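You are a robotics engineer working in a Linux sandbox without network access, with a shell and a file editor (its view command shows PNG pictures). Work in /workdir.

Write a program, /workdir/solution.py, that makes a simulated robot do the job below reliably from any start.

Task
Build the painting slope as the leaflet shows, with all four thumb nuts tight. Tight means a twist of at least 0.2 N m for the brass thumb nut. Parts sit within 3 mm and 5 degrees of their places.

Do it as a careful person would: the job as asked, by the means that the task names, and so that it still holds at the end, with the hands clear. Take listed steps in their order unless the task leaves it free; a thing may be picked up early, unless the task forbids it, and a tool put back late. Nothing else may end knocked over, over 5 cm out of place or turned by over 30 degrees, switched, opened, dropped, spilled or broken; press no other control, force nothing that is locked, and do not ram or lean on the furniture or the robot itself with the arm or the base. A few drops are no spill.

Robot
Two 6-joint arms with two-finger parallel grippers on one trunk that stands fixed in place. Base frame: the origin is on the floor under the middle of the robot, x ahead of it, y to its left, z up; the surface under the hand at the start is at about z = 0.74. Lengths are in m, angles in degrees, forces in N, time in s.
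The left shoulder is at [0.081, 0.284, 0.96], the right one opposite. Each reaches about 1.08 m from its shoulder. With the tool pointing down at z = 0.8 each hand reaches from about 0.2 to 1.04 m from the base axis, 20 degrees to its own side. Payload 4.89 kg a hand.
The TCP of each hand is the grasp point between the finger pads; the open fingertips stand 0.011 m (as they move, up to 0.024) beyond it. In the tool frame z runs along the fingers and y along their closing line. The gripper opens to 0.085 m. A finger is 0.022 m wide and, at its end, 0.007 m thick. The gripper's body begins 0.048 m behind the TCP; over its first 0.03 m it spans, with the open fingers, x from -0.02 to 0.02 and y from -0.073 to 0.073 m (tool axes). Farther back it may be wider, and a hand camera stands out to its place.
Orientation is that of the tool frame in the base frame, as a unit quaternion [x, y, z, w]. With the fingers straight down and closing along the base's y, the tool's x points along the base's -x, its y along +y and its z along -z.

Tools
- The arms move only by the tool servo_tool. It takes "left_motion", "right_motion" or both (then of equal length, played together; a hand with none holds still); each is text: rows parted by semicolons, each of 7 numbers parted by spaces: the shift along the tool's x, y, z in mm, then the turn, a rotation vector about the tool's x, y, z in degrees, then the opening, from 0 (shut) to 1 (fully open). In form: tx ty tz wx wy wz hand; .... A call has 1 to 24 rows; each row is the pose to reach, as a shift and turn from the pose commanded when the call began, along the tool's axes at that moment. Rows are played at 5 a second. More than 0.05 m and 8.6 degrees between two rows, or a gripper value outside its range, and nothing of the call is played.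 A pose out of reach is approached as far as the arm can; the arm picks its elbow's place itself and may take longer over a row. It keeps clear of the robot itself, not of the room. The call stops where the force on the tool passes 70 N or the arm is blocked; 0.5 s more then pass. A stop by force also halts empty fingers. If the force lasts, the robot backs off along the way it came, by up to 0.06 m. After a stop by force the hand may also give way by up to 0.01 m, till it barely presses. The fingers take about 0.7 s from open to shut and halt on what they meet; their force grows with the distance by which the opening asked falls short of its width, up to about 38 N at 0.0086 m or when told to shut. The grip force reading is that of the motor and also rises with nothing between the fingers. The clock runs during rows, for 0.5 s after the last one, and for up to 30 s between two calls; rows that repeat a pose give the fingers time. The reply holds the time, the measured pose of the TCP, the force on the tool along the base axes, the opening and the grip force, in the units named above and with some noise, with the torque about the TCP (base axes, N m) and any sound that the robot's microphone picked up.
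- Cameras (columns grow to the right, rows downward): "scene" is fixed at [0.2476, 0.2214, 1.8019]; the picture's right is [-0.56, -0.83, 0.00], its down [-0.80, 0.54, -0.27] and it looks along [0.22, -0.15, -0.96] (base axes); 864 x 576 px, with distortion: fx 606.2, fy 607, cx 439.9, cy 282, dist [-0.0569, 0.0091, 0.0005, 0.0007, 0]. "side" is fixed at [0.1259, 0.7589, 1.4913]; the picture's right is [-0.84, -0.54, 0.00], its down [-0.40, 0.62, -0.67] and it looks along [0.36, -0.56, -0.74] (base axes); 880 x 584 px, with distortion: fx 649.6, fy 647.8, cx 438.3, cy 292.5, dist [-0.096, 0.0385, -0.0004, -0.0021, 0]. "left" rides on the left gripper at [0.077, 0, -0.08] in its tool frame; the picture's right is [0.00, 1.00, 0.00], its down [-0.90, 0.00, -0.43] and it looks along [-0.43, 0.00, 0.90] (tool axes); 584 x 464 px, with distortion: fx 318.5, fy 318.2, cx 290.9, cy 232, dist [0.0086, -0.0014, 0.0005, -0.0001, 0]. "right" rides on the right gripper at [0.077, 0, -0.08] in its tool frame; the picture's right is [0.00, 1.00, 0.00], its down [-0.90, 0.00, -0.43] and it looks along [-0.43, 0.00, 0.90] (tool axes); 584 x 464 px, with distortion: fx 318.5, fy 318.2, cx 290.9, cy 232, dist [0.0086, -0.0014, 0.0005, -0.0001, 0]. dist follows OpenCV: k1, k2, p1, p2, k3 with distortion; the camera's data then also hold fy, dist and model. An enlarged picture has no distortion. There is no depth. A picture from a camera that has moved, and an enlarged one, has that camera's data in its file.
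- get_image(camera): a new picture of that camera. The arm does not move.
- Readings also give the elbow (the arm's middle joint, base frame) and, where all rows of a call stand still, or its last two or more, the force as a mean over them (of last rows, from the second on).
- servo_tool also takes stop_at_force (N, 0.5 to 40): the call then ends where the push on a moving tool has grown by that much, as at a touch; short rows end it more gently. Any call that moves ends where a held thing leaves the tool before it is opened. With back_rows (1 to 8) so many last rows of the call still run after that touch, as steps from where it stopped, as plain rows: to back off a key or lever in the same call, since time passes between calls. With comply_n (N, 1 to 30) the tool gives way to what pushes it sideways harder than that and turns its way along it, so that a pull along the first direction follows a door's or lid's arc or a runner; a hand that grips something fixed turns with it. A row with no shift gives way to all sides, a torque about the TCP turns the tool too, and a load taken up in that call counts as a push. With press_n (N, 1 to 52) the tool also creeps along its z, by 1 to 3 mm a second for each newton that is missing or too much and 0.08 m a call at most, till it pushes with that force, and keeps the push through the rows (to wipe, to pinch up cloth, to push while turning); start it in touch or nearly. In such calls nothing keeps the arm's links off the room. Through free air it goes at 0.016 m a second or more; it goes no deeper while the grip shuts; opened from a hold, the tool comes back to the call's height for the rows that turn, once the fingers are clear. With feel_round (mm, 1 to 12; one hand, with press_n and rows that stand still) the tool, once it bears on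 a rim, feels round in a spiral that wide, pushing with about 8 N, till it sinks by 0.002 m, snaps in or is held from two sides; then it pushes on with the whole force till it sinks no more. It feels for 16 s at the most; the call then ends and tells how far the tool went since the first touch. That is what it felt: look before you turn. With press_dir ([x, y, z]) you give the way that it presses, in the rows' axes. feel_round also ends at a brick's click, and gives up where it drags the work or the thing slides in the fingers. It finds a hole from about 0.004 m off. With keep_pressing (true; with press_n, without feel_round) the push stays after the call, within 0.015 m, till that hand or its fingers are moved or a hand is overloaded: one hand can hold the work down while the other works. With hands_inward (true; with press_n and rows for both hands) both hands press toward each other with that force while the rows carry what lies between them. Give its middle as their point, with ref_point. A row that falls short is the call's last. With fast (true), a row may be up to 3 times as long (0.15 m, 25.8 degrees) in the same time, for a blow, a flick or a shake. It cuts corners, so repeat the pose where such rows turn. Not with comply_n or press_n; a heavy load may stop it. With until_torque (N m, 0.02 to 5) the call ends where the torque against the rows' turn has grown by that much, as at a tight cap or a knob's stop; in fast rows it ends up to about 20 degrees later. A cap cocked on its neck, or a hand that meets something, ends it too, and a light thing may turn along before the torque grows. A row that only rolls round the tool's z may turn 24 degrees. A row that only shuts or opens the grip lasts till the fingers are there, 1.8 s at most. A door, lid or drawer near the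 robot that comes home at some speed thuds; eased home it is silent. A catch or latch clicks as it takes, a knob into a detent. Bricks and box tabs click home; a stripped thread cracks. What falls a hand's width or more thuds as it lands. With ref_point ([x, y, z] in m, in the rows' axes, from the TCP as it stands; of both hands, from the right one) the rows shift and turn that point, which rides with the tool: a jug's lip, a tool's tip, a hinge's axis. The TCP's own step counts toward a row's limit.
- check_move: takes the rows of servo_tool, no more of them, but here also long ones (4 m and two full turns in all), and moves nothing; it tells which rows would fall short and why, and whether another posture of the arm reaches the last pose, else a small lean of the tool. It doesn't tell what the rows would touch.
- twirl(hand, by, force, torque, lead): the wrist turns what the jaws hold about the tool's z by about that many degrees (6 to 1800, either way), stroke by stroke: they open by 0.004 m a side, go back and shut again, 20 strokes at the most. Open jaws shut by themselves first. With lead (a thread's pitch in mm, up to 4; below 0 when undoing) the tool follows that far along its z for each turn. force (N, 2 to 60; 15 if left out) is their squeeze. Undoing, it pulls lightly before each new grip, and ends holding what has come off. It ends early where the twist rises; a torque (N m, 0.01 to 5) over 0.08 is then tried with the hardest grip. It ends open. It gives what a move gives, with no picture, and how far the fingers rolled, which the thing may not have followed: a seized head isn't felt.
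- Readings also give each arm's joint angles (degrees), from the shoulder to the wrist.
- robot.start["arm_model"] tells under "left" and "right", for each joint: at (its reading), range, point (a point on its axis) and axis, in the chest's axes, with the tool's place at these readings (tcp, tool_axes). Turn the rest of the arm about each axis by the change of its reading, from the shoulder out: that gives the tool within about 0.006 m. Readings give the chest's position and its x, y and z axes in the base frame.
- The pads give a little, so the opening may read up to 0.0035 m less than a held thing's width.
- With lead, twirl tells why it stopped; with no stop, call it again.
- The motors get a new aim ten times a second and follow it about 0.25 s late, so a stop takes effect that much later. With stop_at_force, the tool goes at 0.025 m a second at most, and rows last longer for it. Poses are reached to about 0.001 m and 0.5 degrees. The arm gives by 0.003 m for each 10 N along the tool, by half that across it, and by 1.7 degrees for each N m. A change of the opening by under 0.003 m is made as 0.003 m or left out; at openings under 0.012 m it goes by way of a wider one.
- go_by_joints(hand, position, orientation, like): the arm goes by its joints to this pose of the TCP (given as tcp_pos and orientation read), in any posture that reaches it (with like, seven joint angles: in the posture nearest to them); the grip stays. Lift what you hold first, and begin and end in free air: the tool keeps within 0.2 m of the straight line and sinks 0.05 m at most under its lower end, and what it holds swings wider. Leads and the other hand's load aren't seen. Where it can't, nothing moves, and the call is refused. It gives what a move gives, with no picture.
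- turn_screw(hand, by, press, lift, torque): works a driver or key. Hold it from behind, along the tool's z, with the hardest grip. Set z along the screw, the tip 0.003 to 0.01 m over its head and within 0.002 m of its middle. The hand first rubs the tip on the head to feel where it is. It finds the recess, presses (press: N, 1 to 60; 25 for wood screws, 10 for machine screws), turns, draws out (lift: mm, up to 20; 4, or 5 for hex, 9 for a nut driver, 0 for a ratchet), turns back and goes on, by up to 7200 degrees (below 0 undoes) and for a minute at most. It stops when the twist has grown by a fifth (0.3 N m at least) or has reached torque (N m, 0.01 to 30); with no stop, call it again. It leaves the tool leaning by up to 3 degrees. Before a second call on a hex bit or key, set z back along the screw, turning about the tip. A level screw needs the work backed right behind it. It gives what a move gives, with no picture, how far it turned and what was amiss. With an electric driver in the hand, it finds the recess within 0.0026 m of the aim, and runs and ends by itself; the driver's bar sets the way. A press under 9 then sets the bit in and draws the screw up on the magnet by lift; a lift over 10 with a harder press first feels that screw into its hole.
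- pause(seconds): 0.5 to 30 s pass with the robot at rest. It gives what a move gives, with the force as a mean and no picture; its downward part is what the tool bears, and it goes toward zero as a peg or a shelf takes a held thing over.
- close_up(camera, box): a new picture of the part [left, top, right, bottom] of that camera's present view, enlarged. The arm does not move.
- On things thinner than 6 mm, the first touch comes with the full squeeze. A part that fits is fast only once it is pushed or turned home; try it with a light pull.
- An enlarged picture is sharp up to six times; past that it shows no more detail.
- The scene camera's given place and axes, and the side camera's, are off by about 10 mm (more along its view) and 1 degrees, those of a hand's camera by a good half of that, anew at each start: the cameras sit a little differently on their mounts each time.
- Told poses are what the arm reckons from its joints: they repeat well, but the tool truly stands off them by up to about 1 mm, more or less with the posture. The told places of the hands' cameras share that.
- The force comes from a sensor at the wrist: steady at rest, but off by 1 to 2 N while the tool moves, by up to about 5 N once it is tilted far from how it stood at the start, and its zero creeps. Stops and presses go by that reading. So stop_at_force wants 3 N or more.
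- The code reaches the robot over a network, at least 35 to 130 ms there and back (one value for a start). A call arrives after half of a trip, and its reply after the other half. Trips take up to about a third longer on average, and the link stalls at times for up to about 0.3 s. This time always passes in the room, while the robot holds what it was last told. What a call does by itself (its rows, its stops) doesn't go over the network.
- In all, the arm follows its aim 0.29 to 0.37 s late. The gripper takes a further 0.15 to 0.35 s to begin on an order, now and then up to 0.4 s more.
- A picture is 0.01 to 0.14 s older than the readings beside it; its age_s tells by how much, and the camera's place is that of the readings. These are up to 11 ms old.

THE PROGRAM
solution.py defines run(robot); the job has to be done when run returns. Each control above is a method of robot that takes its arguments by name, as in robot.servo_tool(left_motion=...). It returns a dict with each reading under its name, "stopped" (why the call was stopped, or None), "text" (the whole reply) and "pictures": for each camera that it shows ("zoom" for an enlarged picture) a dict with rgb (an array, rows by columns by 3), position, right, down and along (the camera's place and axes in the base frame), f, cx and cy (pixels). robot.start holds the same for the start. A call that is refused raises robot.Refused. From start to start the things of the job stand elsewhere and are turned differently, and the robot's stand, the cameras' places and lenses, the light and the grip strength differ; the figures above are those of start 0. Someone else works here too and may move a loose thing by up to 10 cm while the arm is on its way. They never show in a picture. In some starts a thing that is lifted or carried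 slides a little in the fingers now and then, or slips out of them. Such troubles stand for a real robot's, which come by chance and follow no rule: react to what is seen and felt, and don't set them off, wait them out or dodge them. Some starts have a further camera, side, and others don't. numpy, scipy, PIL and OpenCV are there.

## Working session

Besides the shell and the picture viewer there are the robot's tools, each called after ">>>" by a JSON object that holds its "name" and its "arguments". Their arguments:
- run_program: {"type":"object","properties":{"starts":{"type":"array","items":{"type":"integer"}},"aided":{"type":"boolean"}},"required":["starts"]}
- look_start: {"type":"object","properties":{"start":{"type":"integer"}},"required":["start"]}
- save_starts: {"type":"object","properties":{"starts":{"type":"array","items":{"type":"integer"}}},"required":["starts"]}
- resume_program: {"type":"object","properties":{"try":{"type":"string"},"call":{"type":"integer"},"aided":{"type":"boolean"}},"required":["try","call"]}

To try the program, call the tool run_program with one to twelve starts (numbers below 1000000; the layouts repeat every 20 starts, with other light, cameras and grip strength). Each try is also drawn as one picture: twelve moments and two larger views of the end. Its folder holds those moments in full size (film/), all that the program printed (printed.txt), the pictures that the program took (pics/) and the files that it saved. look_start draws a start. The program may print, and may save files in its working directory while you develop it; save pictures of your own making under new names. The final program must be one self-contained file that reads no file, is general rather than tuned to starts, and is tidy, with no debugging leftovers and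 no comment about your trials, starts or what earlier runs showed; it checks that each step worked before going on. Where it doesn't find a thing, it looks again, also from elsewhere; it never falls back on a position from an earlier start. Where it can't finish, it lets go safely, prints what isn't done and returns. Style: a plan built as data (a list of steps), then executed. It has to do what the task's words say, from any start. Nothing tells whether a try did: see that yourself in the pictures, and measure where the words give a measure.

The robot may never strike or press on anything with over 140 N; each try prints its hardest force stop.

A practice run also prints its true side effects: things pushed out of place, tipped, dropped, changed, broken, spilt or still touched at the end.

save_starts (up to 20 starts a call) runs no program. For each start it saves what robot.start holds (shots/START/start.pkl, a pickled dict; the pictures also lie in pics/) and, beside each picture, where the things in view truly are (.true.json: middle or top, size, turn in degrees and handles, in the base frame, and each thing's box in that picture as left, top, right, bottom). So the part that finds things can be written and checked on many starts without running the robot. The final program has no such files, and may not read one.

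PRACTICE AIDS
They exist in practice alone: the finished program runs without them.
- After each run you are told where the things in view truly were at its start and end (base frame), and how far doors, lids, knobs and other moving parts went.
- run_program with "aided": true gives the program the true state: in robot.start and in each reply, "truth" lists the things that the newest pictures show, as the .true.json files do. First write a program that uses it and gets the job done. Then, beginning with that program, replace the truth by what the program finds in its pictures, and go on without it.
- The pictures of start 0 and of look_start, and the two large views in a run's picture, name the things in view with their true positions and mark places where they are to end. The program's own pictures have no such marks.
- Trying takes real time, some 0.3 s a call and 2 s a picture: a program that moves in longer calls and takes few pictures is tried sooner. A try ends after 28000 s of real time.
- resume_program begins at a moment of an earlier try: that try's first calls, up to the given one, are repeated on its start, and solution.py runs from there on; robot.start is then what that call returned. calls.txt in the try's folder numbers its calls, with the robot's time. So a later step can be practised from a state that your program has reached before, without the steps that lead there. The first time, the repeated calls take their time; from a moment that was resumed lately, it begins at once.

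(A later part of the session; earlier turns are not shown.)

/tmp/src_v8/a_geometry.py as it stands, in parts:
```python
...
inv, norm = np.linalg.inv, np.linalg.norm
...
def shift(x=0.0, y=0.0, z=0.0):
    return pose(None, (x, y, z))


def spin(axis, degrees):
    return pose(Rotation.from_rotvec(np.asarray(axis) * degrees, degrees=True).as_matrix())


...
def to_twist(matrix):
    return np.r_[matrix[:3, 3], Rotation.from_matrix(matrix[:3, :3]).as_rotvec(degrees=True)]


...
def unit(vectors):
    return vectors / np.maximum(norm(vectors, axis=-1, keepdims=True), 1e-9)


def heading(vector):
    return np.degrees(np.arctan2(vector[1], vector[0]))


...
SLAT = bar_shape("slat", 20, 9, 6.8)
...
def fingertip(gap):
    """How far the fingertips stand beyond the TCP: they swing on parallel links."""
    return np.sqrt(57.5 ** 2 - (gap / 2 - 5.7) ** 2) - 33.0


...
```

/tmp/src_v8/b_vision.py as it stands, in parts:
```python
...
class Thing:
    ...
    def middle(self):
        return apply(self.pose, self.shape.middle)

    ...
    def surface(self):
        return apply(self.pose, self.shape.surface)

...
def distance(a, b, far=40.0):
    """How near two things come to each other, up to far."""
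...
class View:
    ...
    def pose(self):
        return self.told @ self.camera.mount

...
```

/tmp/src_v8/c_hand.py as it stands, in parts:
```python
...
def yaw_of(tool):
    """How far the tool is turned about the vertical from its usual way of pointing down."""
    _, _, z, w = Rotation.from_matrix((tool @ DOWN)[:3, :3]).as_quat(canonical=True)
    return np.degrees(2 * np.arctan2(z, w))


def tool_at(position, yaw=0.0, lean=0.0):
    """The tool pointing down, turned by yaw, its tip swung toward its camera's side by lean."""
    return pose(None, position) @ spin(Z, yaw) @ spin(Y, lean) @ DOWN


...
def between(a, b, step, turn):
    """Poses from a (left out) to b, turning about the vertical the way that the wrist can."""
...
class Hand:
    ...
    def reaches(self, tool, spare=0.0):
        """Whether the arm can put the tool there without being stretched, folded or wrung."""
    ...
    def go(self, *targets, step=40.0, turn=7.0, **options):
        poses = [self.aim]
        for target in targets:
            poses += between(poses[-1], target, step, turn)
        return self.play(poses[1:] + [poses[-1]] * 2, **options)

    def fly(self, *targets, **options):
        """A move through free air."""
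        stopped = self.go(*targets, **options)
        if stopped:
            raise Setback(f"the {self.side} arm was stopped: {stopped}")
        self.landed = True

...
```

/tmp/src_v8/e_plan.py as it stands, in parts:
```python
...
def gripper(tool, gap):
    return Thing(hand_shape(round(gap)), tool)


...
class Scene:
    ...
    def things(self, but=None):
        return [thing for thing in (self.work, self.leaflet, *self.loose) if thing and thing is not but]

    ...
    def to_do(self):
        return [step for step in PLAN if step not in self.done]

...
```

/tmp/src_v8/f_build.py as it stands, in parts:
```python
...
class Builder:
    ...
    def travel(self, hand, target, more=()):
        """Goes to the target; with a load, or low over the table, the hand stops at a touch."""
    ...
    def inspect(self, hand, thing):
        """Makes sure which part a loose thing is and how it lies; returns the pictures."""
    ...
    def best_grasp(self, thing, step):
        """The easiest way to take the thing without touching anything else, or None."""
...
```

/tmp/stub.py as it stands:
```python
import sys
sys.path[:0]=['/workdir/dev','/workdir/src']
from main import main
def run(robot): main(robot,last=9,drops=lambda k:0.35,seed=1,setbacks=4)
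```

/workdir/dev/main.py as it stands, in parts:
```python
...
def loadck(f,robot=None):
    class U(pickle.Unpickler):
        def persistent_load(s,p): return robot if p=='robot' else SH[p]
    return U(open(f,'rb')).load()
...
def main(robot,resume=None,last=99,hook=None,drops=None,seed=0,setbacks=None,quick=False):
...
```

```bash
cd /workdir; sed -n 288,400p src/f_build.py; cat src/c_hand.py
```

```text
                or apart(held, hand.load.pose)[0] > 8):
            if hand.gap > 4:
                hand.go(gripped, stop_at_force=6)
            self.release(hand)
            raise Setback(f"the {thing.shape.name} did not come up")

    def way_out(self, hand):
        """Tool poses that lift the load a little; one that lies partly under something is drawn out first."""
        def rooms(move):
            movers = self.movers(hand, shift(*move) @ hand.aim)
            return np.array([self.scene.height(movers),
                             *(distance(mover, other) for mover in movers for other in self.scene.things())])

        up, least = -hand.aim[:3, 2] if tilt(hand.aim) < 20 else Z, np.minimum(rooms(0 * Z), 0) - 1.5
        for slide in (0, 20, -20, 45, -45, 80, -80, 130, -130):
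            out = slide * (hand.aim @ hand.load.pose)[:3, 0] + np.sign(abs(slide)) * up
            moves = [*np.linspace(0, out, 2 + abs(slide) // 8), *np.linspace(out, out + 25 * up, 6),
                     *np.linspace(out + 25 * up, out + 25 * up + 40 * Z, 9)]
            if hand.reaches(shift(*moves[-1]) @ hand.aim) and all((rooms(move) > least).all() for move in moves):
                note("way out", slide)  # build: drop
                return [shift(*out) @ hand.aim] * bool(slide) + [shift(*out + 25 * up) @ hand.aim]
        note("way out none")  # build: drop
        return [shift(*25 * up) @ hand.aim]

    def way_off(self, hand, step):
        """Tool poses that take the load off the step's seat: its lower end first, so that it does not jam."""
        part, up = hand.pose @ hand.load.pose, self.scene.seat(step)[:3, 2]
        along = part[:3, 0] * np.copysign(1, part[:3, 0] @ up)
        higher_end = part[:3, 3] + SPAN * along
        level = (shift(*higher_end) @ spin(unit(np.cross(up, along)), 90 - angle(along, up))
                 @ shift(*-higher_end) @ hand.aim)
        rise = step.entry + 5 - (higher_end - self.scene.seat(step)[:3, 3]) @ up
        return [level, shift(*max(rise, 0) * up) @ level]

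    def measure_load(self, hand, view):
        """Finds how the part sits in the fingers now; returns whether it could.

        It counts as having slid or swung only if that fits clearly better than the hold as it was.
        """
        def measured(slide, swing, doubt=1.0):
            guess = hand.pose @ shift(*slide * fall + 20 * Z) @ spin(Y, swing) @ shift(z=-20) @ load.pose
            found = fit(load.shape, guess, [view], doubt * np.array(spread), [self.scene.work])
            return found if found.count > 25 else Fit(guess)

        load, fall = hand.load, -hand.pose[2, :3] * (1, 0, 1)
        if hand.gap < 4:
            return False
        spread = (2, 2, 2, 4, 4, 0.5) if load.shape is NUT else (3, 1.5, 2, 1.5, 3, 1)
        best = measured(0, 0, 0.15)
        for slide in SLIDES:
            found = measured(*slide)
            best = found if found.score > best.score + 0.03 else best
            if best.score > 0.72:
                break
        note("held", best.score, best.marks, to_twist(inv(hand.pose @ load.pose) @ best.pose), hand.gap, best.count)  # build: drop
        if best.score > 0.6:
            load.pose = inv(hand.pose) @ best.pose
        return best.score > 0.6

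    def check_load(self, hand):
        """Measures the load, which has to be there; returns the picture."""
        view = hand.look()
        if not self.measure_load(hand, view):
            raise Setback(f"the {hand.load.shape.name} has slipped")
        return view

    def release(self, hand, back=30):
        hand.grip(hand.gap + 8)
        hand.load = None
        hand.go(hand.aim @ shift(z=-back), stop_at_force=6)

    def fetch(self, step):
        """Returns a hand that holds the step's part so that it can be set in."""
        for _ in range(8):
            thing, grasp = self.choose(step)
            hand = grasp.hand if grasp else self.hands[int(thing.middle[1] > 0)]
            views = self.inspect(hand, thing)
            if thing.shape is not step.shape and not self.scene.in_the_way(thing, step):
                thing.doubted += 1
                continue
            grasp = self.best_grasp(thing, step)
            if not grasp:
                self.push_free(thing, step)
                continue
            note("grasp", grasp.hand.side, grasp.cost, grasp.hold.final, grasp.opening, to_twist(grasp.hold.tool @ DOWN), yaw_of(thing.pose @ grasp.hold.tool), tilt(thing.pose @ grasp.hold.tool))  # build: drop
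            self.pick_up(grasp, thing, views if grasp.hand is hand else self.inspect(grasp.hand, thing))
            hand = grasp.hand
            way_is_free = not any(self.scene.in_the_way(other, step) for other in self.scene.loose)
            if thing.shape is step.shape and way_is_free:
                if grasp.hold.final and self.best_seat(hand, step, hand.load.pose):
                    return hand
                if thing.shape in (CHEEK, TIE, LEDGE) and self.hand_over(hand, step):
                    hand = self.other(hand)
                    if self.best_seat(hand, step, hand.load.pose):
                        return hand
            self.lay_down(hand)
        raise Setback(f"no {step.shape.name} could be taken the right way")

    # ------------------------------------------------------------ changing the hold

    def hand_over(self, giver, step):
        """Passes a long part that was taken from its side to the other hand, which takes its top."""
        taker, given, options = self.other(giver), inv(giver.load.pose), []
        for hold in holds(step.shape):
            room = abs(hold.tool[0, 3] - given[0, 3])
            ending = (hold.final and room > 47 and 55 < angle(hold.tool[:3, 2], given[:3, 2]) < 115
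                      and self.best_seat(taker, step, inv(hold.tool)))
            for turn, height in itertools.product(range(0, 360, 20), (840, 880, 920)) if ending else ():
                upright = inv(frame(X, -(hold.tool[:3, 2] + given[:3, 2]) * (0, 1, 1)))
                part = shift(*self.scene.mat.pose[:2, 3] - (50, 0), height) @ spin(Z, turn) @ upright
                tools = {giver: part @ given, taker: part @ hold.tool}
                facing = all(tool[1, 2] * hand.sign < -0.4 for hand, tool in tools.items())
                if (facing and all(hand.reaches(tool @ shift(z=-back), 10) for hand, tool in tools.items()
from b_vision import *  # build: drop


# ---------------------------------------------------------------- the hands

DOWN = pose(np.diag([-1.0, 1.0, -1.0]))
CAMERA_IN_TOOL = pose(np.c_[(0, 1, 0), (-0.90238, 0, -0.43094), (-0.43094, 0, 0.90238)], (77, 0, -80))
FULL_GAP = 85.3


class Setback(Exception):
    """A step did not work this time."""


def yaw_of(tool):
    """How far the tool is turned about the vertical from its usual way of pointing down."""
    _, _, z, w = Rotation.from_matrix((tool @ DOWN)[:3, :3]).as_quat(canonical=True)
    return np.degrees(2 * np.arctan2(z, w))


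def tool_at(position, yaw=0.0, lean=0.0):
    """The tool pointing down, turned by yaw, its tip swung toward its camera's side by lean."""
    return pose(None, position) @ spin(Z, yaw) @ spin(Y, lean) @ DOWN


def tool_viewing(point, distance, yaw=0.0, lean=15.0):
    """The tool pose whose camera has the point in the middle of its picture."""
    camera = tool_at((0, 0, 0), yaw, lean) @ CAMERA_IN_TOOL
    return tool_at(point - camera[:3, 2] * distance - camera[:3, 3], yaw, lean)


def between(a, b, step, turn):
    """Poses from a (left out) to b, turning about the vertical the way that the wrist can."""
    yaws = yaw_of(a), yaw_of(b)
    leans = [to_twist(spin(Z, -yaw) @ tool @ DOWN)[3:] for yaw, tool in zip(yaws, (a, b))]
    travel, swing = norm(b[:3, 3] - a[:3, 3]), np.hypot(yaws[1] - yaws[0], norm(leans[1] - leans[0]))
    count = int(max(1, np.ceil(travel / step), np.ceil(swing / turn)))
    return [pose(None, (1 - k) * a[:3, 3] + k * b[:3, 3]) @ spin(Z, (1 - k) * yaws[0] + k * yaws[1])
            @ from_twist(np.r_[0, 0, 0, (1 - k) * leans[0] + k * leans[1]]) @ DOWN
            for k in np.arange(1, count + 1) / count]


class Hand:
    """One arm with its gripper and camera. aim is the pose last commanded, pose the one read."""

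    def __init__(self, robot, side):
        self.robot, self.side = robot, side
        self.sign = 1 if side == "left" else -1
        self.camera = Camera(side)
        self.opening = 1.0
        self.load = None          # the thing in the fingers, with its pose in the tool frame
        self.mishaps = 0          # setbacks with this hand since a part was last set in
        self.barred = []          # poses that the arm has failed to get to
        self.bias = np.zeros(3)   # from the position that is read to the one that pictures tell
        self.evidence = np.diag([0.1, 0.1, 0.1, 0.01, 0])    # normal equations for that and the camera's depth
        self.read(robot.start)
        self.lose_aim()
        self.shoulder = np.array([60, 420 * self.sign, 960])

    def reaches(self, tool, spare=0.0):
        """Whether the arm can put the tool there without being stretched, folded or wrung."""
        wrist = apply(tool, (0, 0, -242)) - self.shoulder
        out, from_other_arm = norm(wrist[:2]), norm(wrist[:2] + (0, 2 * self.shoulder[1]))
        if min(out, from_other_arm) < 330 + spare or any(alike(tool, barred, 40) for barred in self.barred):
            return False
        bearing = heading(wrist) + self.sign * np.degrees(np.arcsin(134 / out))
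        across = spin(Z, bearing)[:3, 1]
        forearm_end = wrist + self.sign * 134 * across - 100 * unit(np.cross(tool[:3, 2], across))
        return norm(forearm_end) < 808 - spare and abs(yaw_of(tool) - bearing) < 165

    def read(self, reply):
        reading = {key[len(self.side) + 1:]: value for key, value in reply.items()
                   if key.startswith(self.side + "_")}
        self.pose = pose(Rotation.from_quat(reading["orientation"]).as_matrix(),
                         np.array(reading["tcp_pos"]) * 1000 + self.bias)
        self.gap = reading["finger_gap"] * 1000
        self.wound = -self.sign * reading["joint angles"][-1]       # the wrist's roll about the tool's z
        self.force = np.array(reading.get("mean force", reading["ft_force"]), float)  # build: drop
        return reply

    def lose_aim(self):
        """After a call that ends where the robot decides, its aim is known only from the reading."""
        self.aim, self.landings, self.landed = self.pose.copy(), 0, False

    def rows(self, poses):
        return "; ".join(" ".join(f"{value:.3f}" for value in (*to_twist(inv(self.aim) @ p), self.opening))
                         for p in poses)

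    def play(self, poses, **options):
        """Runs through the poses; returns why the robot stopped, or None."""
        for first in range(0, len(poses), 24):
            part = poses[first:first + 24]
            reply = self.read(self.robot.servo_tool(**{self.side + "_motion": self.rows(part)}, **options))
            stopped = reply["stopped"]
            if "out of reach" in reply["text"]:
                stopped = "out of reach"
                self.barred += [part[:int(row)][-1] for row in re.findall(r"\(row ([1-9]\d*)", reply["text"])]
            if stopped or "press_n" in options or "comply_n" in options:
                self.lose_aim()
            else:
                self.aim, self.landed = part[-1].copy(), False
            if stopped:
                return stopped

    def go(self, *targets, step=40.0, turn=7.0, **options):
        poses = [self.aim]
        for target in targets:
            poses += between(poses[-1], target, step, turn)
        return self.play(poses[1:] + [poses[-1]] * 2, **options)

    def fly(self, *targets, **options):
        """A move through free air."""
        stopped = self.go(*targets, **options)
        if stopped:
            raise Setback(f"the {self.side} arm was stopped: {stopped}")
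        self.landed = True

    def feel(self, *targets):
        """A slow move that should be free, but ends at a light touch; tilting upsets the force reading."""
        tilting = max(angle(self.aim[:3, 2], target[:3, 2]) for target in targets)
        self.fly(*targets, stop_at_force=4 + 0.08 * tilting)

    def grip(self, gap):
        self.opening = float(np.clip(gap / FULL_GAP, 0, 1))
        self.play([self.aim] * 2)

    def unwind(self):
        """Rolls the wrist half way back if it is wound far round."""
        if abs(self.wound) > 120:
            self.play([self.aim @ spin(Z, -part * self.wound) for part in np.linspace(0.1, 0.5, 5)])

    def twirl(self, torque):
        """Screws on what is between the fingers and lets go of it; returns why the turning stopped."""
        reply = self.read(self.robot.twirl(hand=self.side, by=1800, force=20, torque=torque, lead=1))
        self.lose_aim()
        self.load, self.opening = None, self.gap / FULL_GAP
        self.unwind()
        return reply["stopped"] or ""

    def rest(self, seconds=0.5):
        self.read(self.robot.pause(seconds=seconds))

    def look(self):
        """A picture from the hand's camera; the place told with it is steadier than the readings."""
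        view = View(self.camera, self.robot.get_image(camera=self.side)["pictures"][self.side])
        told, along = view.told @ inv(CAMERA_IN_TOOL), view.told[:3, 2]
        rows = np.c_[np.eye(3), along, (told - self.pose)[:3, 3] + self.bias]
        self.evidence += rows.T @ rows
        self.bias, depth = np.split(np.linalg.solve(self.evidence[:4, :4], self.evidence[:4, 4]), [3])
        self.pose = shift(*-depth * along) @ told
        if self.landed:           # the arm lands a little off each time, but on its aim on average
            self.landings, self.landed = min(self.landings + 1, 3), False
            self.aim = self.aim @ from_twist(to_twist(inv(self.aim) @ self.pose) / self.landings)
        view.gripper = Thing(finger_shape(self.gap), self.pose)
        return view
```

```bash
cd /workdir; cat dev/main.py dev/stub.py dev/ed.py; ls runs/030_start333; sed -n 300,345p runs/030_start333/out.txt | cut -c1-200
```

```text
# dev driver: checkpoints between steps, resume, deliberate drops
import sys,os,pickle,json,traceback,io,time,shutil,re
os.environ['OMP_NUM_THREADS']=os.environ['OPENBLAS_NUM_THREADS']='1'
sys.path[:0]=['/workdir/dev',os.environ.get('SRC','/workdir/src')]
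import f_build as B
import numpy as np
from rec import Rec
import cv2; cv2.setNumThreads(1)
SH={k:getattr(B,k) for k in('BASE','CHEEK','TIE','SLAT','RAIL','LEDGE','NUT','MAT','LEAFLET')}
SH.update({s.name+'#':s for s in B.PLAN}); ID={id(v):k for k,v in SH.items()}
class Pk(pickle.Pickler):
    def persistent_id(s,o):
        if isinstance(o,Rec): return 'robot'
        return ID.get(id(o))
def loadck(f,robot=None):
    class U(pickle.Unpickler):
        def persistent_load(s,p): return robot if p=='robot' else SH[p]
    return U(open(f,'rb')).load()
class Stop(BaseException): pass
def dropper(prob,seed):
    """opens the fingers somewhere on the way to the seat, once a step, with the chance prob(step index)"""
    rng=np.random.default_rng(seed); seen=set(); set_in=B.Builder.set_in; travel=B.Builder.travel; armed=[0]
    def s_in(b,hand,step):
        k=B.PLAN.index(step); armed[0]=k not in seen and rng.random()<prob(k); seen.add(k); return set_in(b,hand,step)
    def trav(b,hand,target,more=()):
        if armed[0] and hand.load:
            armed[0]=0; poses=[hand.aim]
            for t in (*b.route(hand,target,more),target): poses+=B.between(poses[-1],t,10,4)
            n=rng.integers(2,len(poses)+1); hand.play(poses[1:n],stop_at_force=6)
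            print('DROP',hand.load.shape.name,'%d/%d'%(n,len(poses)),(hand.pose@hand.load.pose)[:3,3],'call',b.robot.n)
            hand.grip(hand.gap+10); hand.play([hand.aim]*2); hand.grip(0); raise B.Setback('dropped')
        return travel(b,hand,target,more)
    B.Builder.set_in=s_in; B.Builder.travel=trav
def main(robot,resume=None,last=99,hook=None,drops=None,seed=0,setbacks=None,quick=False):
    real=sys.stdout; sys.stdout=open('out.txt','w',buffering=1)
    robot=Rec(robot); t0=time.time(); start=int(re.findall(r'start(\d+)',os.getcwd())[-1])
    if drops: dropper(drops,[seed,start])
    if setbacks: B.MOST_SETBACKS=setbacks
    if resume:
        b,lost,n0=loadck('/workdir/runs/'+resume,robot); robot.n=n0
    else: b=B.Builder(robot)
    b.lost=bool(resume) and lost
    def checkpoint(b,steps,lost):
        step=steps[0] if steps else B.PLAN[-1]; k=B.PLAN.index(step)
        Pk(open('ck%d.pkl'%robot.n,'wb')).dump((b,lost,robot.n))
        print('==',k,step.name,'call',robot.n,'lost' if lost else '','real %.0f cpu %.0f'%(time.time()-t0,time.process_time())); robot.name=step.name
        if k>last: raise Stop
        if hook: hook(b,step,lost)
    B.checkpoint=checkpoint
    try:
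        B.build(b); b.leave(); print('UNDONE',[s.name for s in b.scene.to_do()][:1])
    except Stop: pass
    except Exception: traceback.print_exc(file=sys.stdout)
    sys.stdout.flush(); sys.stdout=real
import sys; sys.path[:0]=['/workdir/dev','/workdir/src']
from main import main
def run(robot): main(robot,setbacks=4)
A,Bv,C,D,E,F=('/workdir/src/%s.py'%n for n in 'a_geometry b_vision c_hand d_find e_plan f_build'.split())
def sub(f,a,b,n=1):
    s=open(f).read(); assert s.count(a)>=1,(f,a); assert n!=1 or s.count(a)==1,(f,a,s.count(a)); open(f,'w').write(s.replace(a,b))
def cut(f,a,b,new):
    """replaces from the start of a up to the start of b"""
    s=open(f).read(); assert s.count(a)==1,(a,s.count(a)); i=s.index(a); j=s.index(b,i+1); open(f,'w').write(s[:i]+new+s[j:])
calls.log
calls.txt
ck0.pkl
ck108.pkl
ck125.pkl
ck163.pkl
ck199.pkl
ck212.pkl
ck251.pkl
ck277.pkl
ck294.pkl
ck331.pkl
ck356.pkl
ck369.pkl
ck407.pkl
ck420.pkl
ck457.pkl
ck481.pkl
ck499.pkl
ck537.pkl
ck55.pkl
ck577.pkl
ck620.pkl
ck657.pkl
ck662.pkl
ck700.pkl
ck704.pkl
ck741.pkl
ck746.pkl
ck784.pkl
ck788.pkl
ck82.pkl
ck825.pkl
film
film.png
log.pkl
out.txt
pics
printed.txt
solution.py
down [-0.29 -0.27  4.38  0.15 -0.02  0.18] [-0.45 -0.76  0.32]
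seated 0.86 0.96 [-0.3  -0.13 -0.01  0.02  0.14 -0.05]
slat 4: in place
== 7 slat 5 call 577  real 1206 cpu 204
inspected left slat 0.96 [627.74  64.64 754.23] [-0.1   0.02  0.18] 0.63
inspected left slat 0.96 [643.3   69.92 754.81] [-17.27  -6.86   0.58] 0.42
grasp left 2108.31 False 26.0 [106.     0.    21.19   0.     0.     0.  ] 20.04 0.42
again 0.95 0.95 [ 0.   -0.07 -0.05  0.04  0.02 -0.06]
gap 20.0 20.0 [-0.31 -0.77 -0.34]
way out 0
held 0.9 0.85 [-0.08 -0.21 -0.09  0.    0.22 -0.03] 20.0 52
laid [517.48 110.4  753.5 ] 0.0 0.17
inspected left slat 0.95 [517.45 110.13 754.13] [-0.03 -0.27  0.63] 0.46
grasp left 427.52 True 32 [-10.     0.    24.84   0.     0.     0.  ] 0.11 0.46
again 0.94 0.99 [-0.   -0.15 -0.01 -0.06  0.   -0.02]
gap 20.0 20 [-0.01 -1.1  -0.26]
way out 0
held 0.92 0.82 [ 0.12 -0.07 -0.13  0.    0.08  0.08] 20.0 80
DROP slat 22/29 [615.29  21.98 855.21] call 617
slat 5: dropped
== 7 slat 5 call 620 lost real 1299 cpu 213
work found 0.83 [ 1.4   1.99 -0.63 -0.01 -0.01 -0.56]
  loose thick ledge [465.99 -44.84 760.66] 0.85 90.01
  loose thin rail [411.85 -44.67 755.08] 19.13 89.99
  loose nut [ 695.41 -369.86  756.76] 4.36 -0.1
  loose nut [ 451.35 -380.22  756.4 ] 8.29 178.39
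  loose slat [607.14  56.07 753.7 ] 0.5 -161.74
  loose nut [ 569.67 -393.5   757.13] 2.18 60.04
  loose nut [ 679.27 -428.31  751.13] 19.17 -26.58
  stays cheek 1 0.75 715
  stays cheek 2 0.73 729
  stays tie bar 0.71 42
  stays slat 1 0.86 583
  stays slat 2 0.86 583
  stays slat 3 0.86 588
  stays slat 4 0.87 613
== 7 slat 5 call 657  real 1365 cpu 233
inspected left slat 0.97 [606.61  56.81 754.18] [-0.53  0.74  0.48] 0.65
slat 5: the fingers have no room round the slat
== 7 slat 5 call 662 lost real 1385 cpu 235
work found 0.83 [-0.36 -0.07 -0.38  0.    0.1   0.03]
  loose thick ledge [465.38 -44.21 760.88] 0.68 90.11
  loose thin rail [411.68 -44.43 755.07] 19.11 89.96
  loose nut [ 695.51 -369.83  755.7 ] 1.72 -0.07
  loose nut [ 451.1  -380.25  755.4 ] 5.3 178.69
  loose nut [ 569.22 -393.75  756.07] 2.26 60.04
```

```bash
cd /workdir; ls runs/030_start333/pics | tail -30; ls runs/030_start333/film; cat dev/mont.py
```

```text
857_left.json
857_left.png
860_right.json
860_right.png
862_right.json
862_right.png
864_right.json
864_right.png
866_right.json
866_right.png
868_right.json
868_right.png
870_right.json
870_right.png
872_right.json
872_right.png
874_right.json
874_right.png
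876_right.json
876_right.png
878_right.json
878_right.png
880_right.json
880_right.png
882_right.json
882_right.png
886_left.json
886_left.png
888_left.json
888_left.png
00_0s.png
01_44s.png
02_84s.png
03_190s.png
04_281s.png
05_404s.png
06_594s.png
07_822s.png
08_1103s.png
09_1382s.png
10_1636s.png
11_1848s.png
import sys
from PIL import Image
out=sys.argv[1]; cols=int(sys.argv[2]); scale=float(sys.argv[3]); fs=sys.argv[4:]
ims=[Image.open(f).convert('RGB') for f in fs]
w=int(max(i.width for i in ims)*scale); h=int(max(i.height for i in ims)*scale)
rows=(len(ims)+cols-1)//cols
W=Image.new('RGB',(w*cols,h*rows))
from PIL import ImageDraw
for k,i in enumerate(ims):
    j=i.resize((int(i.width*scale),int(i.height*scale)),Image.LANCZOS)
    ImageDraw.Draw(j).text((3,3),fs[k].split('/')[-1],fill=(255,0,255))
    W.paste(j,((k%cols)*w,(k//cols)*h))
W.save(out)
```

```bash
cd /workdir; ls runs/030_start333/pics | grep png | awk -F_ '$1>=650 && $1<=665'; python dev/mont.py /tmp/m.png 2 1 $(ls runs/030_start333/pics/*.png | awk -F/ '{split($NF,a,"_"); if (a[1]>=654 && a[1]<=662) print}')
```

```text
652_left.png
658_left.png
660_left.png
663_left.png
```

View /tmp/m.png

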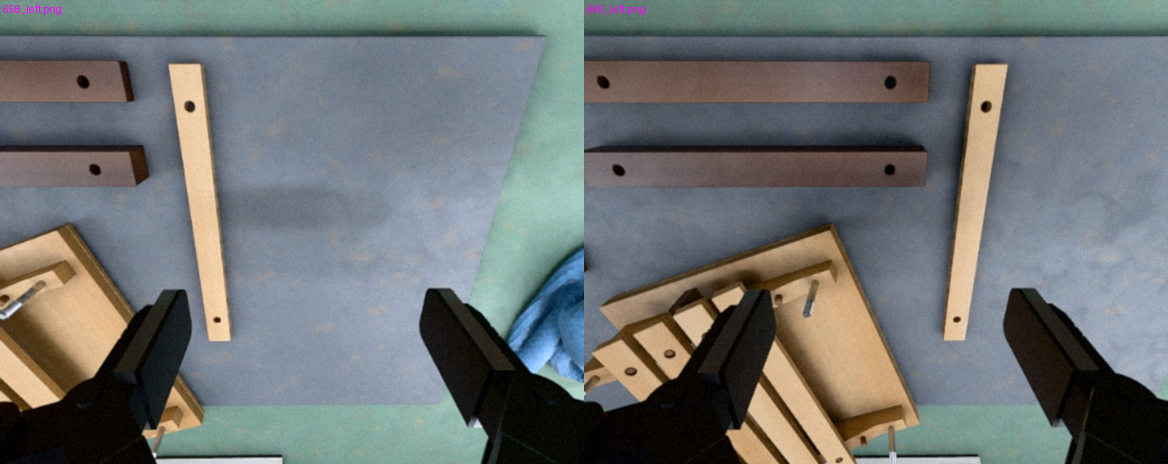

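```bash
cd /workdir; cat dev/rec.py; python dev/mont.py /tmp/m.png 2 1 runs/030_start333/pics/886_left.png runs/030_start333/pics/888_left.png; sed -n 655,665p runs/030_start333/calls.txt | cut -c1-200
```

```text
# recording wrapper: keeps every picture with the gap, logs calls
import pickle, time, numpy as np
class Rec:
    def __init__(s,robot):
        s.robot=robot; s.start=robot.start; s.Refused=robot.Refused; s.last=robot.start; s.n=0; s.log=[]; s.name=''; s.truth=robot.start.get('truth'); s.f=open('calls.log','w'); s.t0=time.time()
    def __getattr__(s,k):
        fn=getattr(s.robot,k)
        def call(**kw):
            t=time.time(); r=fn(**kw); s.n+=1
            if 'left_tcp_pos' in r: s.last=r
            if r.get('truth'): s.truth=r['truth']
            for c,p in r['pictures'].items():
                cam=kw.get('camera'); q={a:b for a,b in p.items() if a!='rgb'}
                q.update(n=s.n,cam=cam,name=s.name,file='pics/%03d_%s.png'%(s.n,c),gap=s.last.get(str(cam)+'_finger_gap',0)*1000,truth=r.get('truth'))
                s.log.append(q); s.save()
            o={a:b for a,b in kw.items() if 'motion' not in a}
            side=[a[:-7] for a in kw if 'motion' in a] or ([kw['hand']] if 'hand' in kw else [])
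            msg='%d %.0fs(%.1f) %s %s %s'%(s.n,time.time()-s.t0,time.time()-t,k,side,o)
            for h in side:
                if h+'_tcp_pos' in r: msg+=' p%s F%s T%s g%.1f/%.0fN'%(np.round(np.array(r[h+'_tcp_pos'])*1000,1).tolist(),r[h+'_ft_force'],r[h+'_torque'],r[h+'_finger_gap']*1000,r[h+'_finger_force'])
            if r.get('stopped'): msg+=' STOP '+str(r['stopped'])
            extra=[l for l in r['text'].split('\n') if not l.startswith(('left_','right_','chest','time_s','stopped')) and 'joints allow' not in l and k not in('get_image','close_up')]
            s.f.write(msg+' '+' | '.join(extra)+'\n'); s.f.flush()
            return r
        return call
    def save(s): pickle.dump(s.log,open('log.pkl','wb'))
def load(run):
    from PIL import Image
    log=pickle.load(open(run+'/log.pkl','rb'))
    import glob,os
    fs=sorted((f for f in glob.glob(run+'/pics/*.png') if not os.path.basename(f).startswith('000_')),key=lambda f:int(os.path.basename(f).split('_')[0]))
    for q,f in zip(log,fs): q['file']='pics/'+os.path.basename(f)
    class P(dict):
        def __missing__(d,k):
            if k=='rgb': return np.array(Image.open(run+'/'+d['file']).convert('RGB'))
            raise KeyError(k)
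    return [P(q) for q in log]
655 1429.1 s get_image
656 1431.6 s servo_tool
657 1431.6 s get_image
658 1450.7 s servo_tool
659 1455.3 s servo_tool
660 1455.4 s get_image
661 1457.7 s servo_tool
662 1457.7 s get_image
663 1459.9 s pause
664 1460.9 s pause
665 1462.0 s servo_tool
```

View /tmp/m.png

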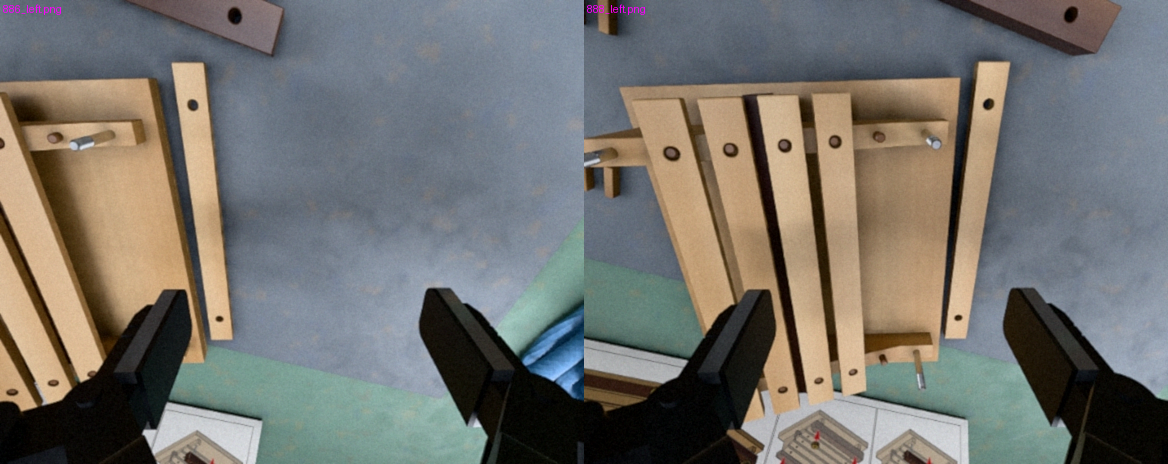

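```bash
cd /workdir; cat > /tmp/t_push.py <<'E'
import sys; sys.path[:0]=['/workdir/dev','/workdir/src']
from main import *
from f_build import *
b,lost,n=loadck('runs/030_start333/ck657.pkl')
scene=b.scene; step=scene.to_do()[0]
thing=next(t for t in scene.loose if t.shape is SLAT)
first,others=thing.pose,scene.things(thing)
print([ (o.shape.name,round(distance(thing,o),1)) for o in others])
rooms = [min(distance(thing, other), 2) - 1 for other in others]
for length, turn, flip, hand in itertools.product((35,70,105),(0,180),(0,180),b.hands):
    yaw = heading(first[:3, 0]) + turn
    way, points = spin(Z, yaw)[:3, 0], thing.surface
    rear = points[points @ way < (points @ way).min() + 6]
    start = tool_at(np.r_[rear.mean(axis=0)[:2], rear[:, 2].max() - 5 + fingertip(0)] - 21 * way, yaw + flip)
    end = shift(*(length + 7) * way) @ start
    if abs(yaw_of(start))>90: continue
    print(length,turn,hand.side,start[:3,3].round(),hand.reaches(start,5),hand.reaches(end,5),
      [(o.shape.name,round(min(distance(gripper(tool,0),o) for tool in (start,*between(start,end,15,9))),1)) for o in others if min(distance(gripper(tool,0),o) for tool in (start,*between(start,end,15,9)))<5],
      [(o.shape.name,round(min(distance(Thing(thing.shape, shift(*part * way) @ first), o) for part in range(length,0,-10)),1)) for o,r in zip(others,rooms) if min(distance(Thing(thing.shape, shift(*part * way) @ first), o) for part in range(length,0,-10))<=r])
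    thing.pose=shift(*length*way)@first; print('   grasp',b.best_grasp(thing,step) is not None); thing.pose=first
E
python /tmp/t_push.py; grep -n "def distance" -A22 src/*.py
```

```text
[('base', np.float64(6.6)), ('leaflet', 40.0), ('thick ledge', np.float64(14.6)), ('thin rail', 40.0), ('nut', 40.0), ('nut', 40.0), ('nut', 40.0), ('nut', 40.0)]
35 0 right [736.  99. 778.] True True [('base', np.float64(0.3))] [('thick ledge', np.float64(-9.4))]
   grasp False
35 0 left [736.  99. 778.] True True [('base', np.float64(0.3))] [('thick ledge', np.float64(-9.4))]
   grasp False
35 180 right [478.  14. 777.] True True [('thick ledge', np.float64(-10.4))] []
   grasp False
35 180 left [478.  14. 777.] True True [('thick ledge', np.float64(-10.4))] []
   grasp False
70 0 right [736.  99. 778.] True True [('base', np.float64(0.3))] [('thick ledge', np.float64(-9.4))]
   grasp False
70 0 left [736.  99. 778.] True True [('base', np.float64(0.3))] [('thick ledge', np.float64(-9.4))]
   grasp False
70 180 right [478.  14. 777.] True True [('base', np.float64(4.7)), ('thick ledge', np.float64(-10.4))] []
   grasp True
70 180 left [478.  14. 777.] True True [('base', np.float64(4.7)), ('thick ledge', np.float64(-10.4))] []
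   grasp True
105 0 right [736.  99. 778.] True True [('base', np.float64(0.3))] [('thick ledge', np.float64(-9.6)), ('thin rail', np.float64(-5.9))]
   grasp True
105 0 left [736.  99. 778.] True True [('base', np.float64(0.3))] [('thick ledge', np.float64(-9.6)), ('thin rail', np.float64(-5.9))]
   grasp True
105 180 right [478.  14. 777.] True True [('base', np.float64(3.9)), ('thick ledge', np.float64(-10.4))] []
   grasp True
105 180 left [478.  14. 777.] True True [('base', np.float64(3.9)), ('thick ledge', np.float64(-10.4))] []
   grasp True
src/b_vision.py:24:def distance(a, b, far=40.0):
src/b_vision.py-25-    """How near two things come to each other, up to far."""
src/b_vision.py-26-    least = far
src/b_vision.py-27-    surfaces = a.surface, b.surface
src/b_vision.py-28-    for points, other, box in ((surfaces[0], b, surfaces[1]), (surfaces[1], a, surfaces[0])):
src/b_vision.py-29-        near = points[((points > box.min(axis=0) - far) & (points < box.max(axis=0) + far)).all(axis=1)]
src/b_vision.py-30-        if len(near):
src/b_vision.py-31-            least = min(least, other.clearance(near).min())
src/b_vision.py-32-    return least
src/b_vision.py-33-
src/b_vision.py-34-
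src/b_vision.py-35-class Camera:
src/b_vision.py-36-    """A camera, with the correction from the pose that it is told to have to its true one."""
src/b_vision.py-37-
src/b_vision.py-38-    def __init__(self, name):
src/b_vision.py-39-        self.name, self.mount = name, np.eye(4)
src/b_vision.py-40-
src/b_vision.py-41-
src/b_vision.py-42-class View:
src/b_vision.py-43-    """One picture. gripper is the hand that carried the camera, if any."""
src/b_vision.py-44-
src/b_vision.py-45-    def __init__(self, camera, picture, gripper=None):
src/b_vision.py-46-        self.camera, self.gripper = camera, gripper
```

```bash
cd /workdir; cat > solution.py <<'E'
import sys; sys.path[:0]=['/workdir/dev','/workdir/src']
from main import *
from f_build import *
def hook(b,step,lost):
    scene=b.scene; thing=next(t for t in scene.loose if t.shape is SLAT); hand=b.hands[1]
    b.inspect(hand,thing)
    for press,flip in ((4,0),(8,90),(15,0)):
        first=thing.pose.copy()
        way=unit(thing.pose[:3,1]*(1,1,0)); way*=np.sign(way@(thing.middle-scene.work.pose[:3,3]))
        yaw=(heading(first[:3,0])+flip+90)%180-90
        start=tool_at(np.r_[thing.middle[:2],thing.surface[:,2].max()+fingertip(0)],yaw)
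        hand.opening=0.0
        b.travel(hand,shift(z=6)@start)
        print('touch',hand.go(shift(z=-3)@start,stop_at_force=3),hand.pose[:3,3]-start[:3,3])
        print('drag',hand.go(shift(*25*way)@hand.aim,step=5,press_n=press),hand.pose[:3,3]-start[:3,3],hand.force)
        hand.fly(shift(z=60)@hand.aim)
        thing.pose=shift(*12*way)@first
        b.inspect(hand,thing)
        print('MOVED',press,flip,to_twist(inv(first)@thing.pose))
    raise Stop
def run(robot): main(robot,resume='030_start333/ck657.pkl',hook=hook)
E
cat dev/ed.py >/dev/null
```

```text
(no output)
```

>>> {"name": "resume_program", "arguments": {"try": "030_start333", "call": 657}}

```text
start 333: the program ran to its end; ended at 1484 s after 23 calls; force stops 0; side effects: none; picture: runs/031_start333/film.png
truly, at the start (base frame, m): slope base middle [0.659, -0.057, 0.758], turned 20.0 degrees; sloping cheek middle [0.6, -0.22, 0.793], turned -90.0 degrees; sloping cheek middle [0.6, -0.275, 0.793], turned -90.0 degrees; notched tie bar middle [0.6, -0.325, 0.761], turned 0.0 degrees; beech slat middle [0.59, 0.118, 0.753], turned 0.0 degrees; beech slat middle [0.664, 0.359, 0.744], turned -179.0 degrees; beech slat middle [0.498, 0.2, 0.753], turned -5.0 degrees; beech slat middle [0.59, 0.265, 0.753], turned 0.0 degrees; beech slat middle [0.59, 0.314, 0.753], turned 0.0 degrees; thick ledge middle [0.465, -0.045, 0.761], turned -90.0 degrees; thin rail middle [0.412, -0.045, 0.755], turned -90.0 degrees; brass thumb nut middle [0.45, -0.38, 0.756], turned 90.0 degrees; brass thumb nut middle [0.678, -0.429, 0.749], turned 19.0 degrees; brass thumb nut middle [0.568, -0.394, 0.756], turned -62.0 degrees; brass thumb nut middle [0.694, -0.37, 0.756], turned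 69.0 degrees; clear pane middle [0.555, -0.695, 0.777], turned -90.0 degrees
truly, at the end (base frame, m): slope base middle [0.661, -0.057, 0.758], turned 20.0 degrees; sloping cheek middle [0.576, -0.087, 0.8], turned -160.0 degrees; sloping cheek middle [0.746, -0.026, 0.8], turned -160.0 degrees; notched tie bar middle [0.665, -0.069, 0.789], turned 20.0 degrees; beech slat middle [0.66, -0.055, 0.805], turned 20.0 degrees; beech slat middle [0.651, -0.03, 0.798], turned -160.0 degrees; beech slat middle [0.678, -0.105, 0.819], turned 20.0 degrees; beech slat middle [0.669, -0.08, 0.812], turned 20.0 degrees; beech slat middle [0.592, 0.101, 0.753], turned 18.0 degrees; thick ledge middle [0.465, -0.045, 0.761], turned -90.0 degrees; thin rail middle [0.412, -0.045, 0.755], turned -90.0 degrees; brass thumb nut middle [0.45, -0.38, 0.756], turned 90.0 degrees; brass thumb nut middle [0.678, -0.429, 0.749], turned 19.0 degrees; brass thumb nut middle [0.568, -0.394, 0.756], turned -62.0 degrees; brass thumb nut middle [0.694, -0.37, 0.756], turned 69.0 degrees; grey drawing board middle [0.56, -0.04, 0.748], turned -90.0 degrees
```

```bash
cd /workdir; cat runs/031_start333/out.txt; cut -c1-260 runs/031_start333/calls.log
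```

```text
== 7 slat 5 call 657  real 0 cpu 1
inspected left slat 0.97 [606.5   56.73 754.49] [-0.64  0.65  0.79] 0.55
touch stopped in row 3 (left hand): the force on the tool changed by as much as was asked; the commanded pose now lies on the row's line, as far along as the tool got [-0.37  0.48 -1.  ]
drag None [-8.07 23.78 -0.9 ] [ 0.82 -2.91  4.43]
inspected left slat 0.97 [599.36  79.07 754.66] [-3.38 10.95  0.17] 0.25
MOVED 4 0 [ -0.23 -23.45   0.4   -0.32  -0.04  -0.86]
touch stopped in row 3 (left hand): the force on the tool changed by as much as was asked; the commanded pose now lies on the row's line, as far along as the tool got [ 0.07 -0.66 -1.29]
drag None [-6.63 22.14 -1.09] [ 0.59 -4.68  7.69]
inspected left slat 0.31 [595.19  93.8  754.26] [-0.58  3.28 -0.4 ] 1.9
Traceback (most recent call last):
  File "/workdir/dev/main.py", line 51, in main
    B.build(b); b.leave(); print('UNDONE',[s.name for s in b.scene.to_do()][:1])
    ~~~~~~~^^^
  File "/workdir/src/f_build.py", line 635, in build
    checkpoint(builder, steps, not surveyed)  # build: drop
    ~~~~~~~~~~^^^^^^^^^^^^^^^^^^^^^^^^^^^^^^
  File "/workdir/dev/main.py", line 48, in checkpoint
    if hook: hook(b,step,lost)
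             ~~~~^^^^^^^^^^^^^
  File "solution.py", line 18, in hook
    b.inspect(hand,thing)
    ~~~~~~~~~^^^^^^^^^^^^
  File "/workdir/src/f_build.py", line 162, in inspect
    raise Setback(f"the {thing.shape.name} is not where it was seen")
c_hand.Setback: the slat is not where it was seen
658 2s(2.0) servo_tool ['right'] {} p[348.9, -699.7, 1049.8] F[-0.4, -0.4, 0.0] T[0.05, -0.05, -0.01] g84.8/0N 
659 4s(2.0) servo_tool ['left'] {} p[555.6, 112.7, 903.1] F[-0.3, -0.6, -0.6] T[0.08, -0.05, -0.01] g84.8/0N 
660 5s(0.7) get_image [] {'camera': 'left'} 
661 6s(1.0) servo_tool ['left'] {} p[599.9, -20.7, 902.6] F[0.1, -0.3, -0.6] T[0.05, 0.01, 0.01] g84.8/0N 
662 6s(0.6) get_image [] {'camera': 'left'} 
663 8s(1.6) servo_tool ['left'] {} p[605.4, 56.1, 894.3] F[-0.1, -1.5, -0.9] T[0.22, -0.02, -0.01] g0.0/19N 
664 11s(2.5) servo_tool ['left'] {'stop_at_force': np.float64(4.0)} p[606.0, 56.4, 788.9] F[0.5, -1.3, -0.8] T[0.18, 0.04, 0.0] g0.0/19N 
665 12s(1.3) servo_tool ['left'] {'stop_at_force': 3} p[605.8, 56.5, 781.7] F[-0.4, -0.7, 0.3] T[0.09, -0.09, -0.01] g0.0/16N STOP stopped in row 3 (left hand): the force on the tool changed by as much as was asked; the commanded pose now lies on the row's lin
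666 16s(3.7) servo_tool ['left'] {'press_n': 4} p[598.1, 79.8, 781.8] F[1.0, -3.1, 4.4] T[0.2, 0.02, 0.03] g0.0/17N 
667 17s(1.7) servo_tool ['left'] {} p[598.1, 80.0, 839.5] F[-0.3, -1.1, -0.9] T[0.15, -0.06, -0.01] g0.0/20N 
668 18s(0.8) servo_tool ['left'] {} p[552.0, 124.6, 901.1] F[-0.1, -0.9, -0.5] T[0.14, -0.01, -0.02] g84.8/0N 
669 19s(0.6) get_image [] {'camera': 'left'} 
670 20s(0.9) servo_tool ['left'] {} p[596.1, -8.7, 904.1] F[-0.4, -0.4, -0.7] T[0.06, -0.05, 0.0] g84.8/0N 
671 20s(0.6) get_image [] {'camera': 'left'} 
672 25s(3.0) servo_tool ['left'] {} p[599.1, 78.2, 893.7] F[-0.6, -1.2, -0.6] T[0.19, -0.1, -0.01] g0.0/21N 
673 27s(2.3) servo_tool ['left'] {'stop_at_force': np.float64(4.0)} p[599.9, 77.6, 789.2] F[-0.2, -0.5, -0.5] T[0.08, -0.04, 0.01] g0.0/21N 
674 29s(1.4) servo_tool ['left'] {'stop_at_force': 3} p[599.1, 77.7, 781.6] F[0.6, -0.7, 0.4] T[0.13, 0.0, 0.01] g0.0/21N STOP stopped in row 3 (left hand): the force on the tool changed by as much as was asked; the commanded pose now lies on the row's line, a
675 33s(4.0) servo_tool ['left'] {'press_n': 8} p[592.4, 100.5, 781.8] F[0.8, -4.7, 7.7] T[0.22, 0.0, 0.01] g0.0/16N 
676 34s(1.3) servo_tool ['left'] {} p[591.9, 101.6, 838.3] F[-0.6, -0.5, -0.5] T[0.11, -0.07, -0.02] g0.0/21N 
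677 36s(1.7) servo_tool ['left'] {} p[545.7, 148.0, 899.5] F[0.1, -1.1, -0.5] T[0.17, 0.0, -0.01] g85.3/0N 
678 36s(0.7) get_image [] {'camera': 'left'} 
679 37s(0.9) servo_tool ['left'] {} p[587.3, 14.1, 904.1] F[-0.7, -0.6, -0.5] T[0.1, -0.07, -0.01] g85.3/0N 
680 38s(0.6) get_image [] {'camera': 'left'} 
```

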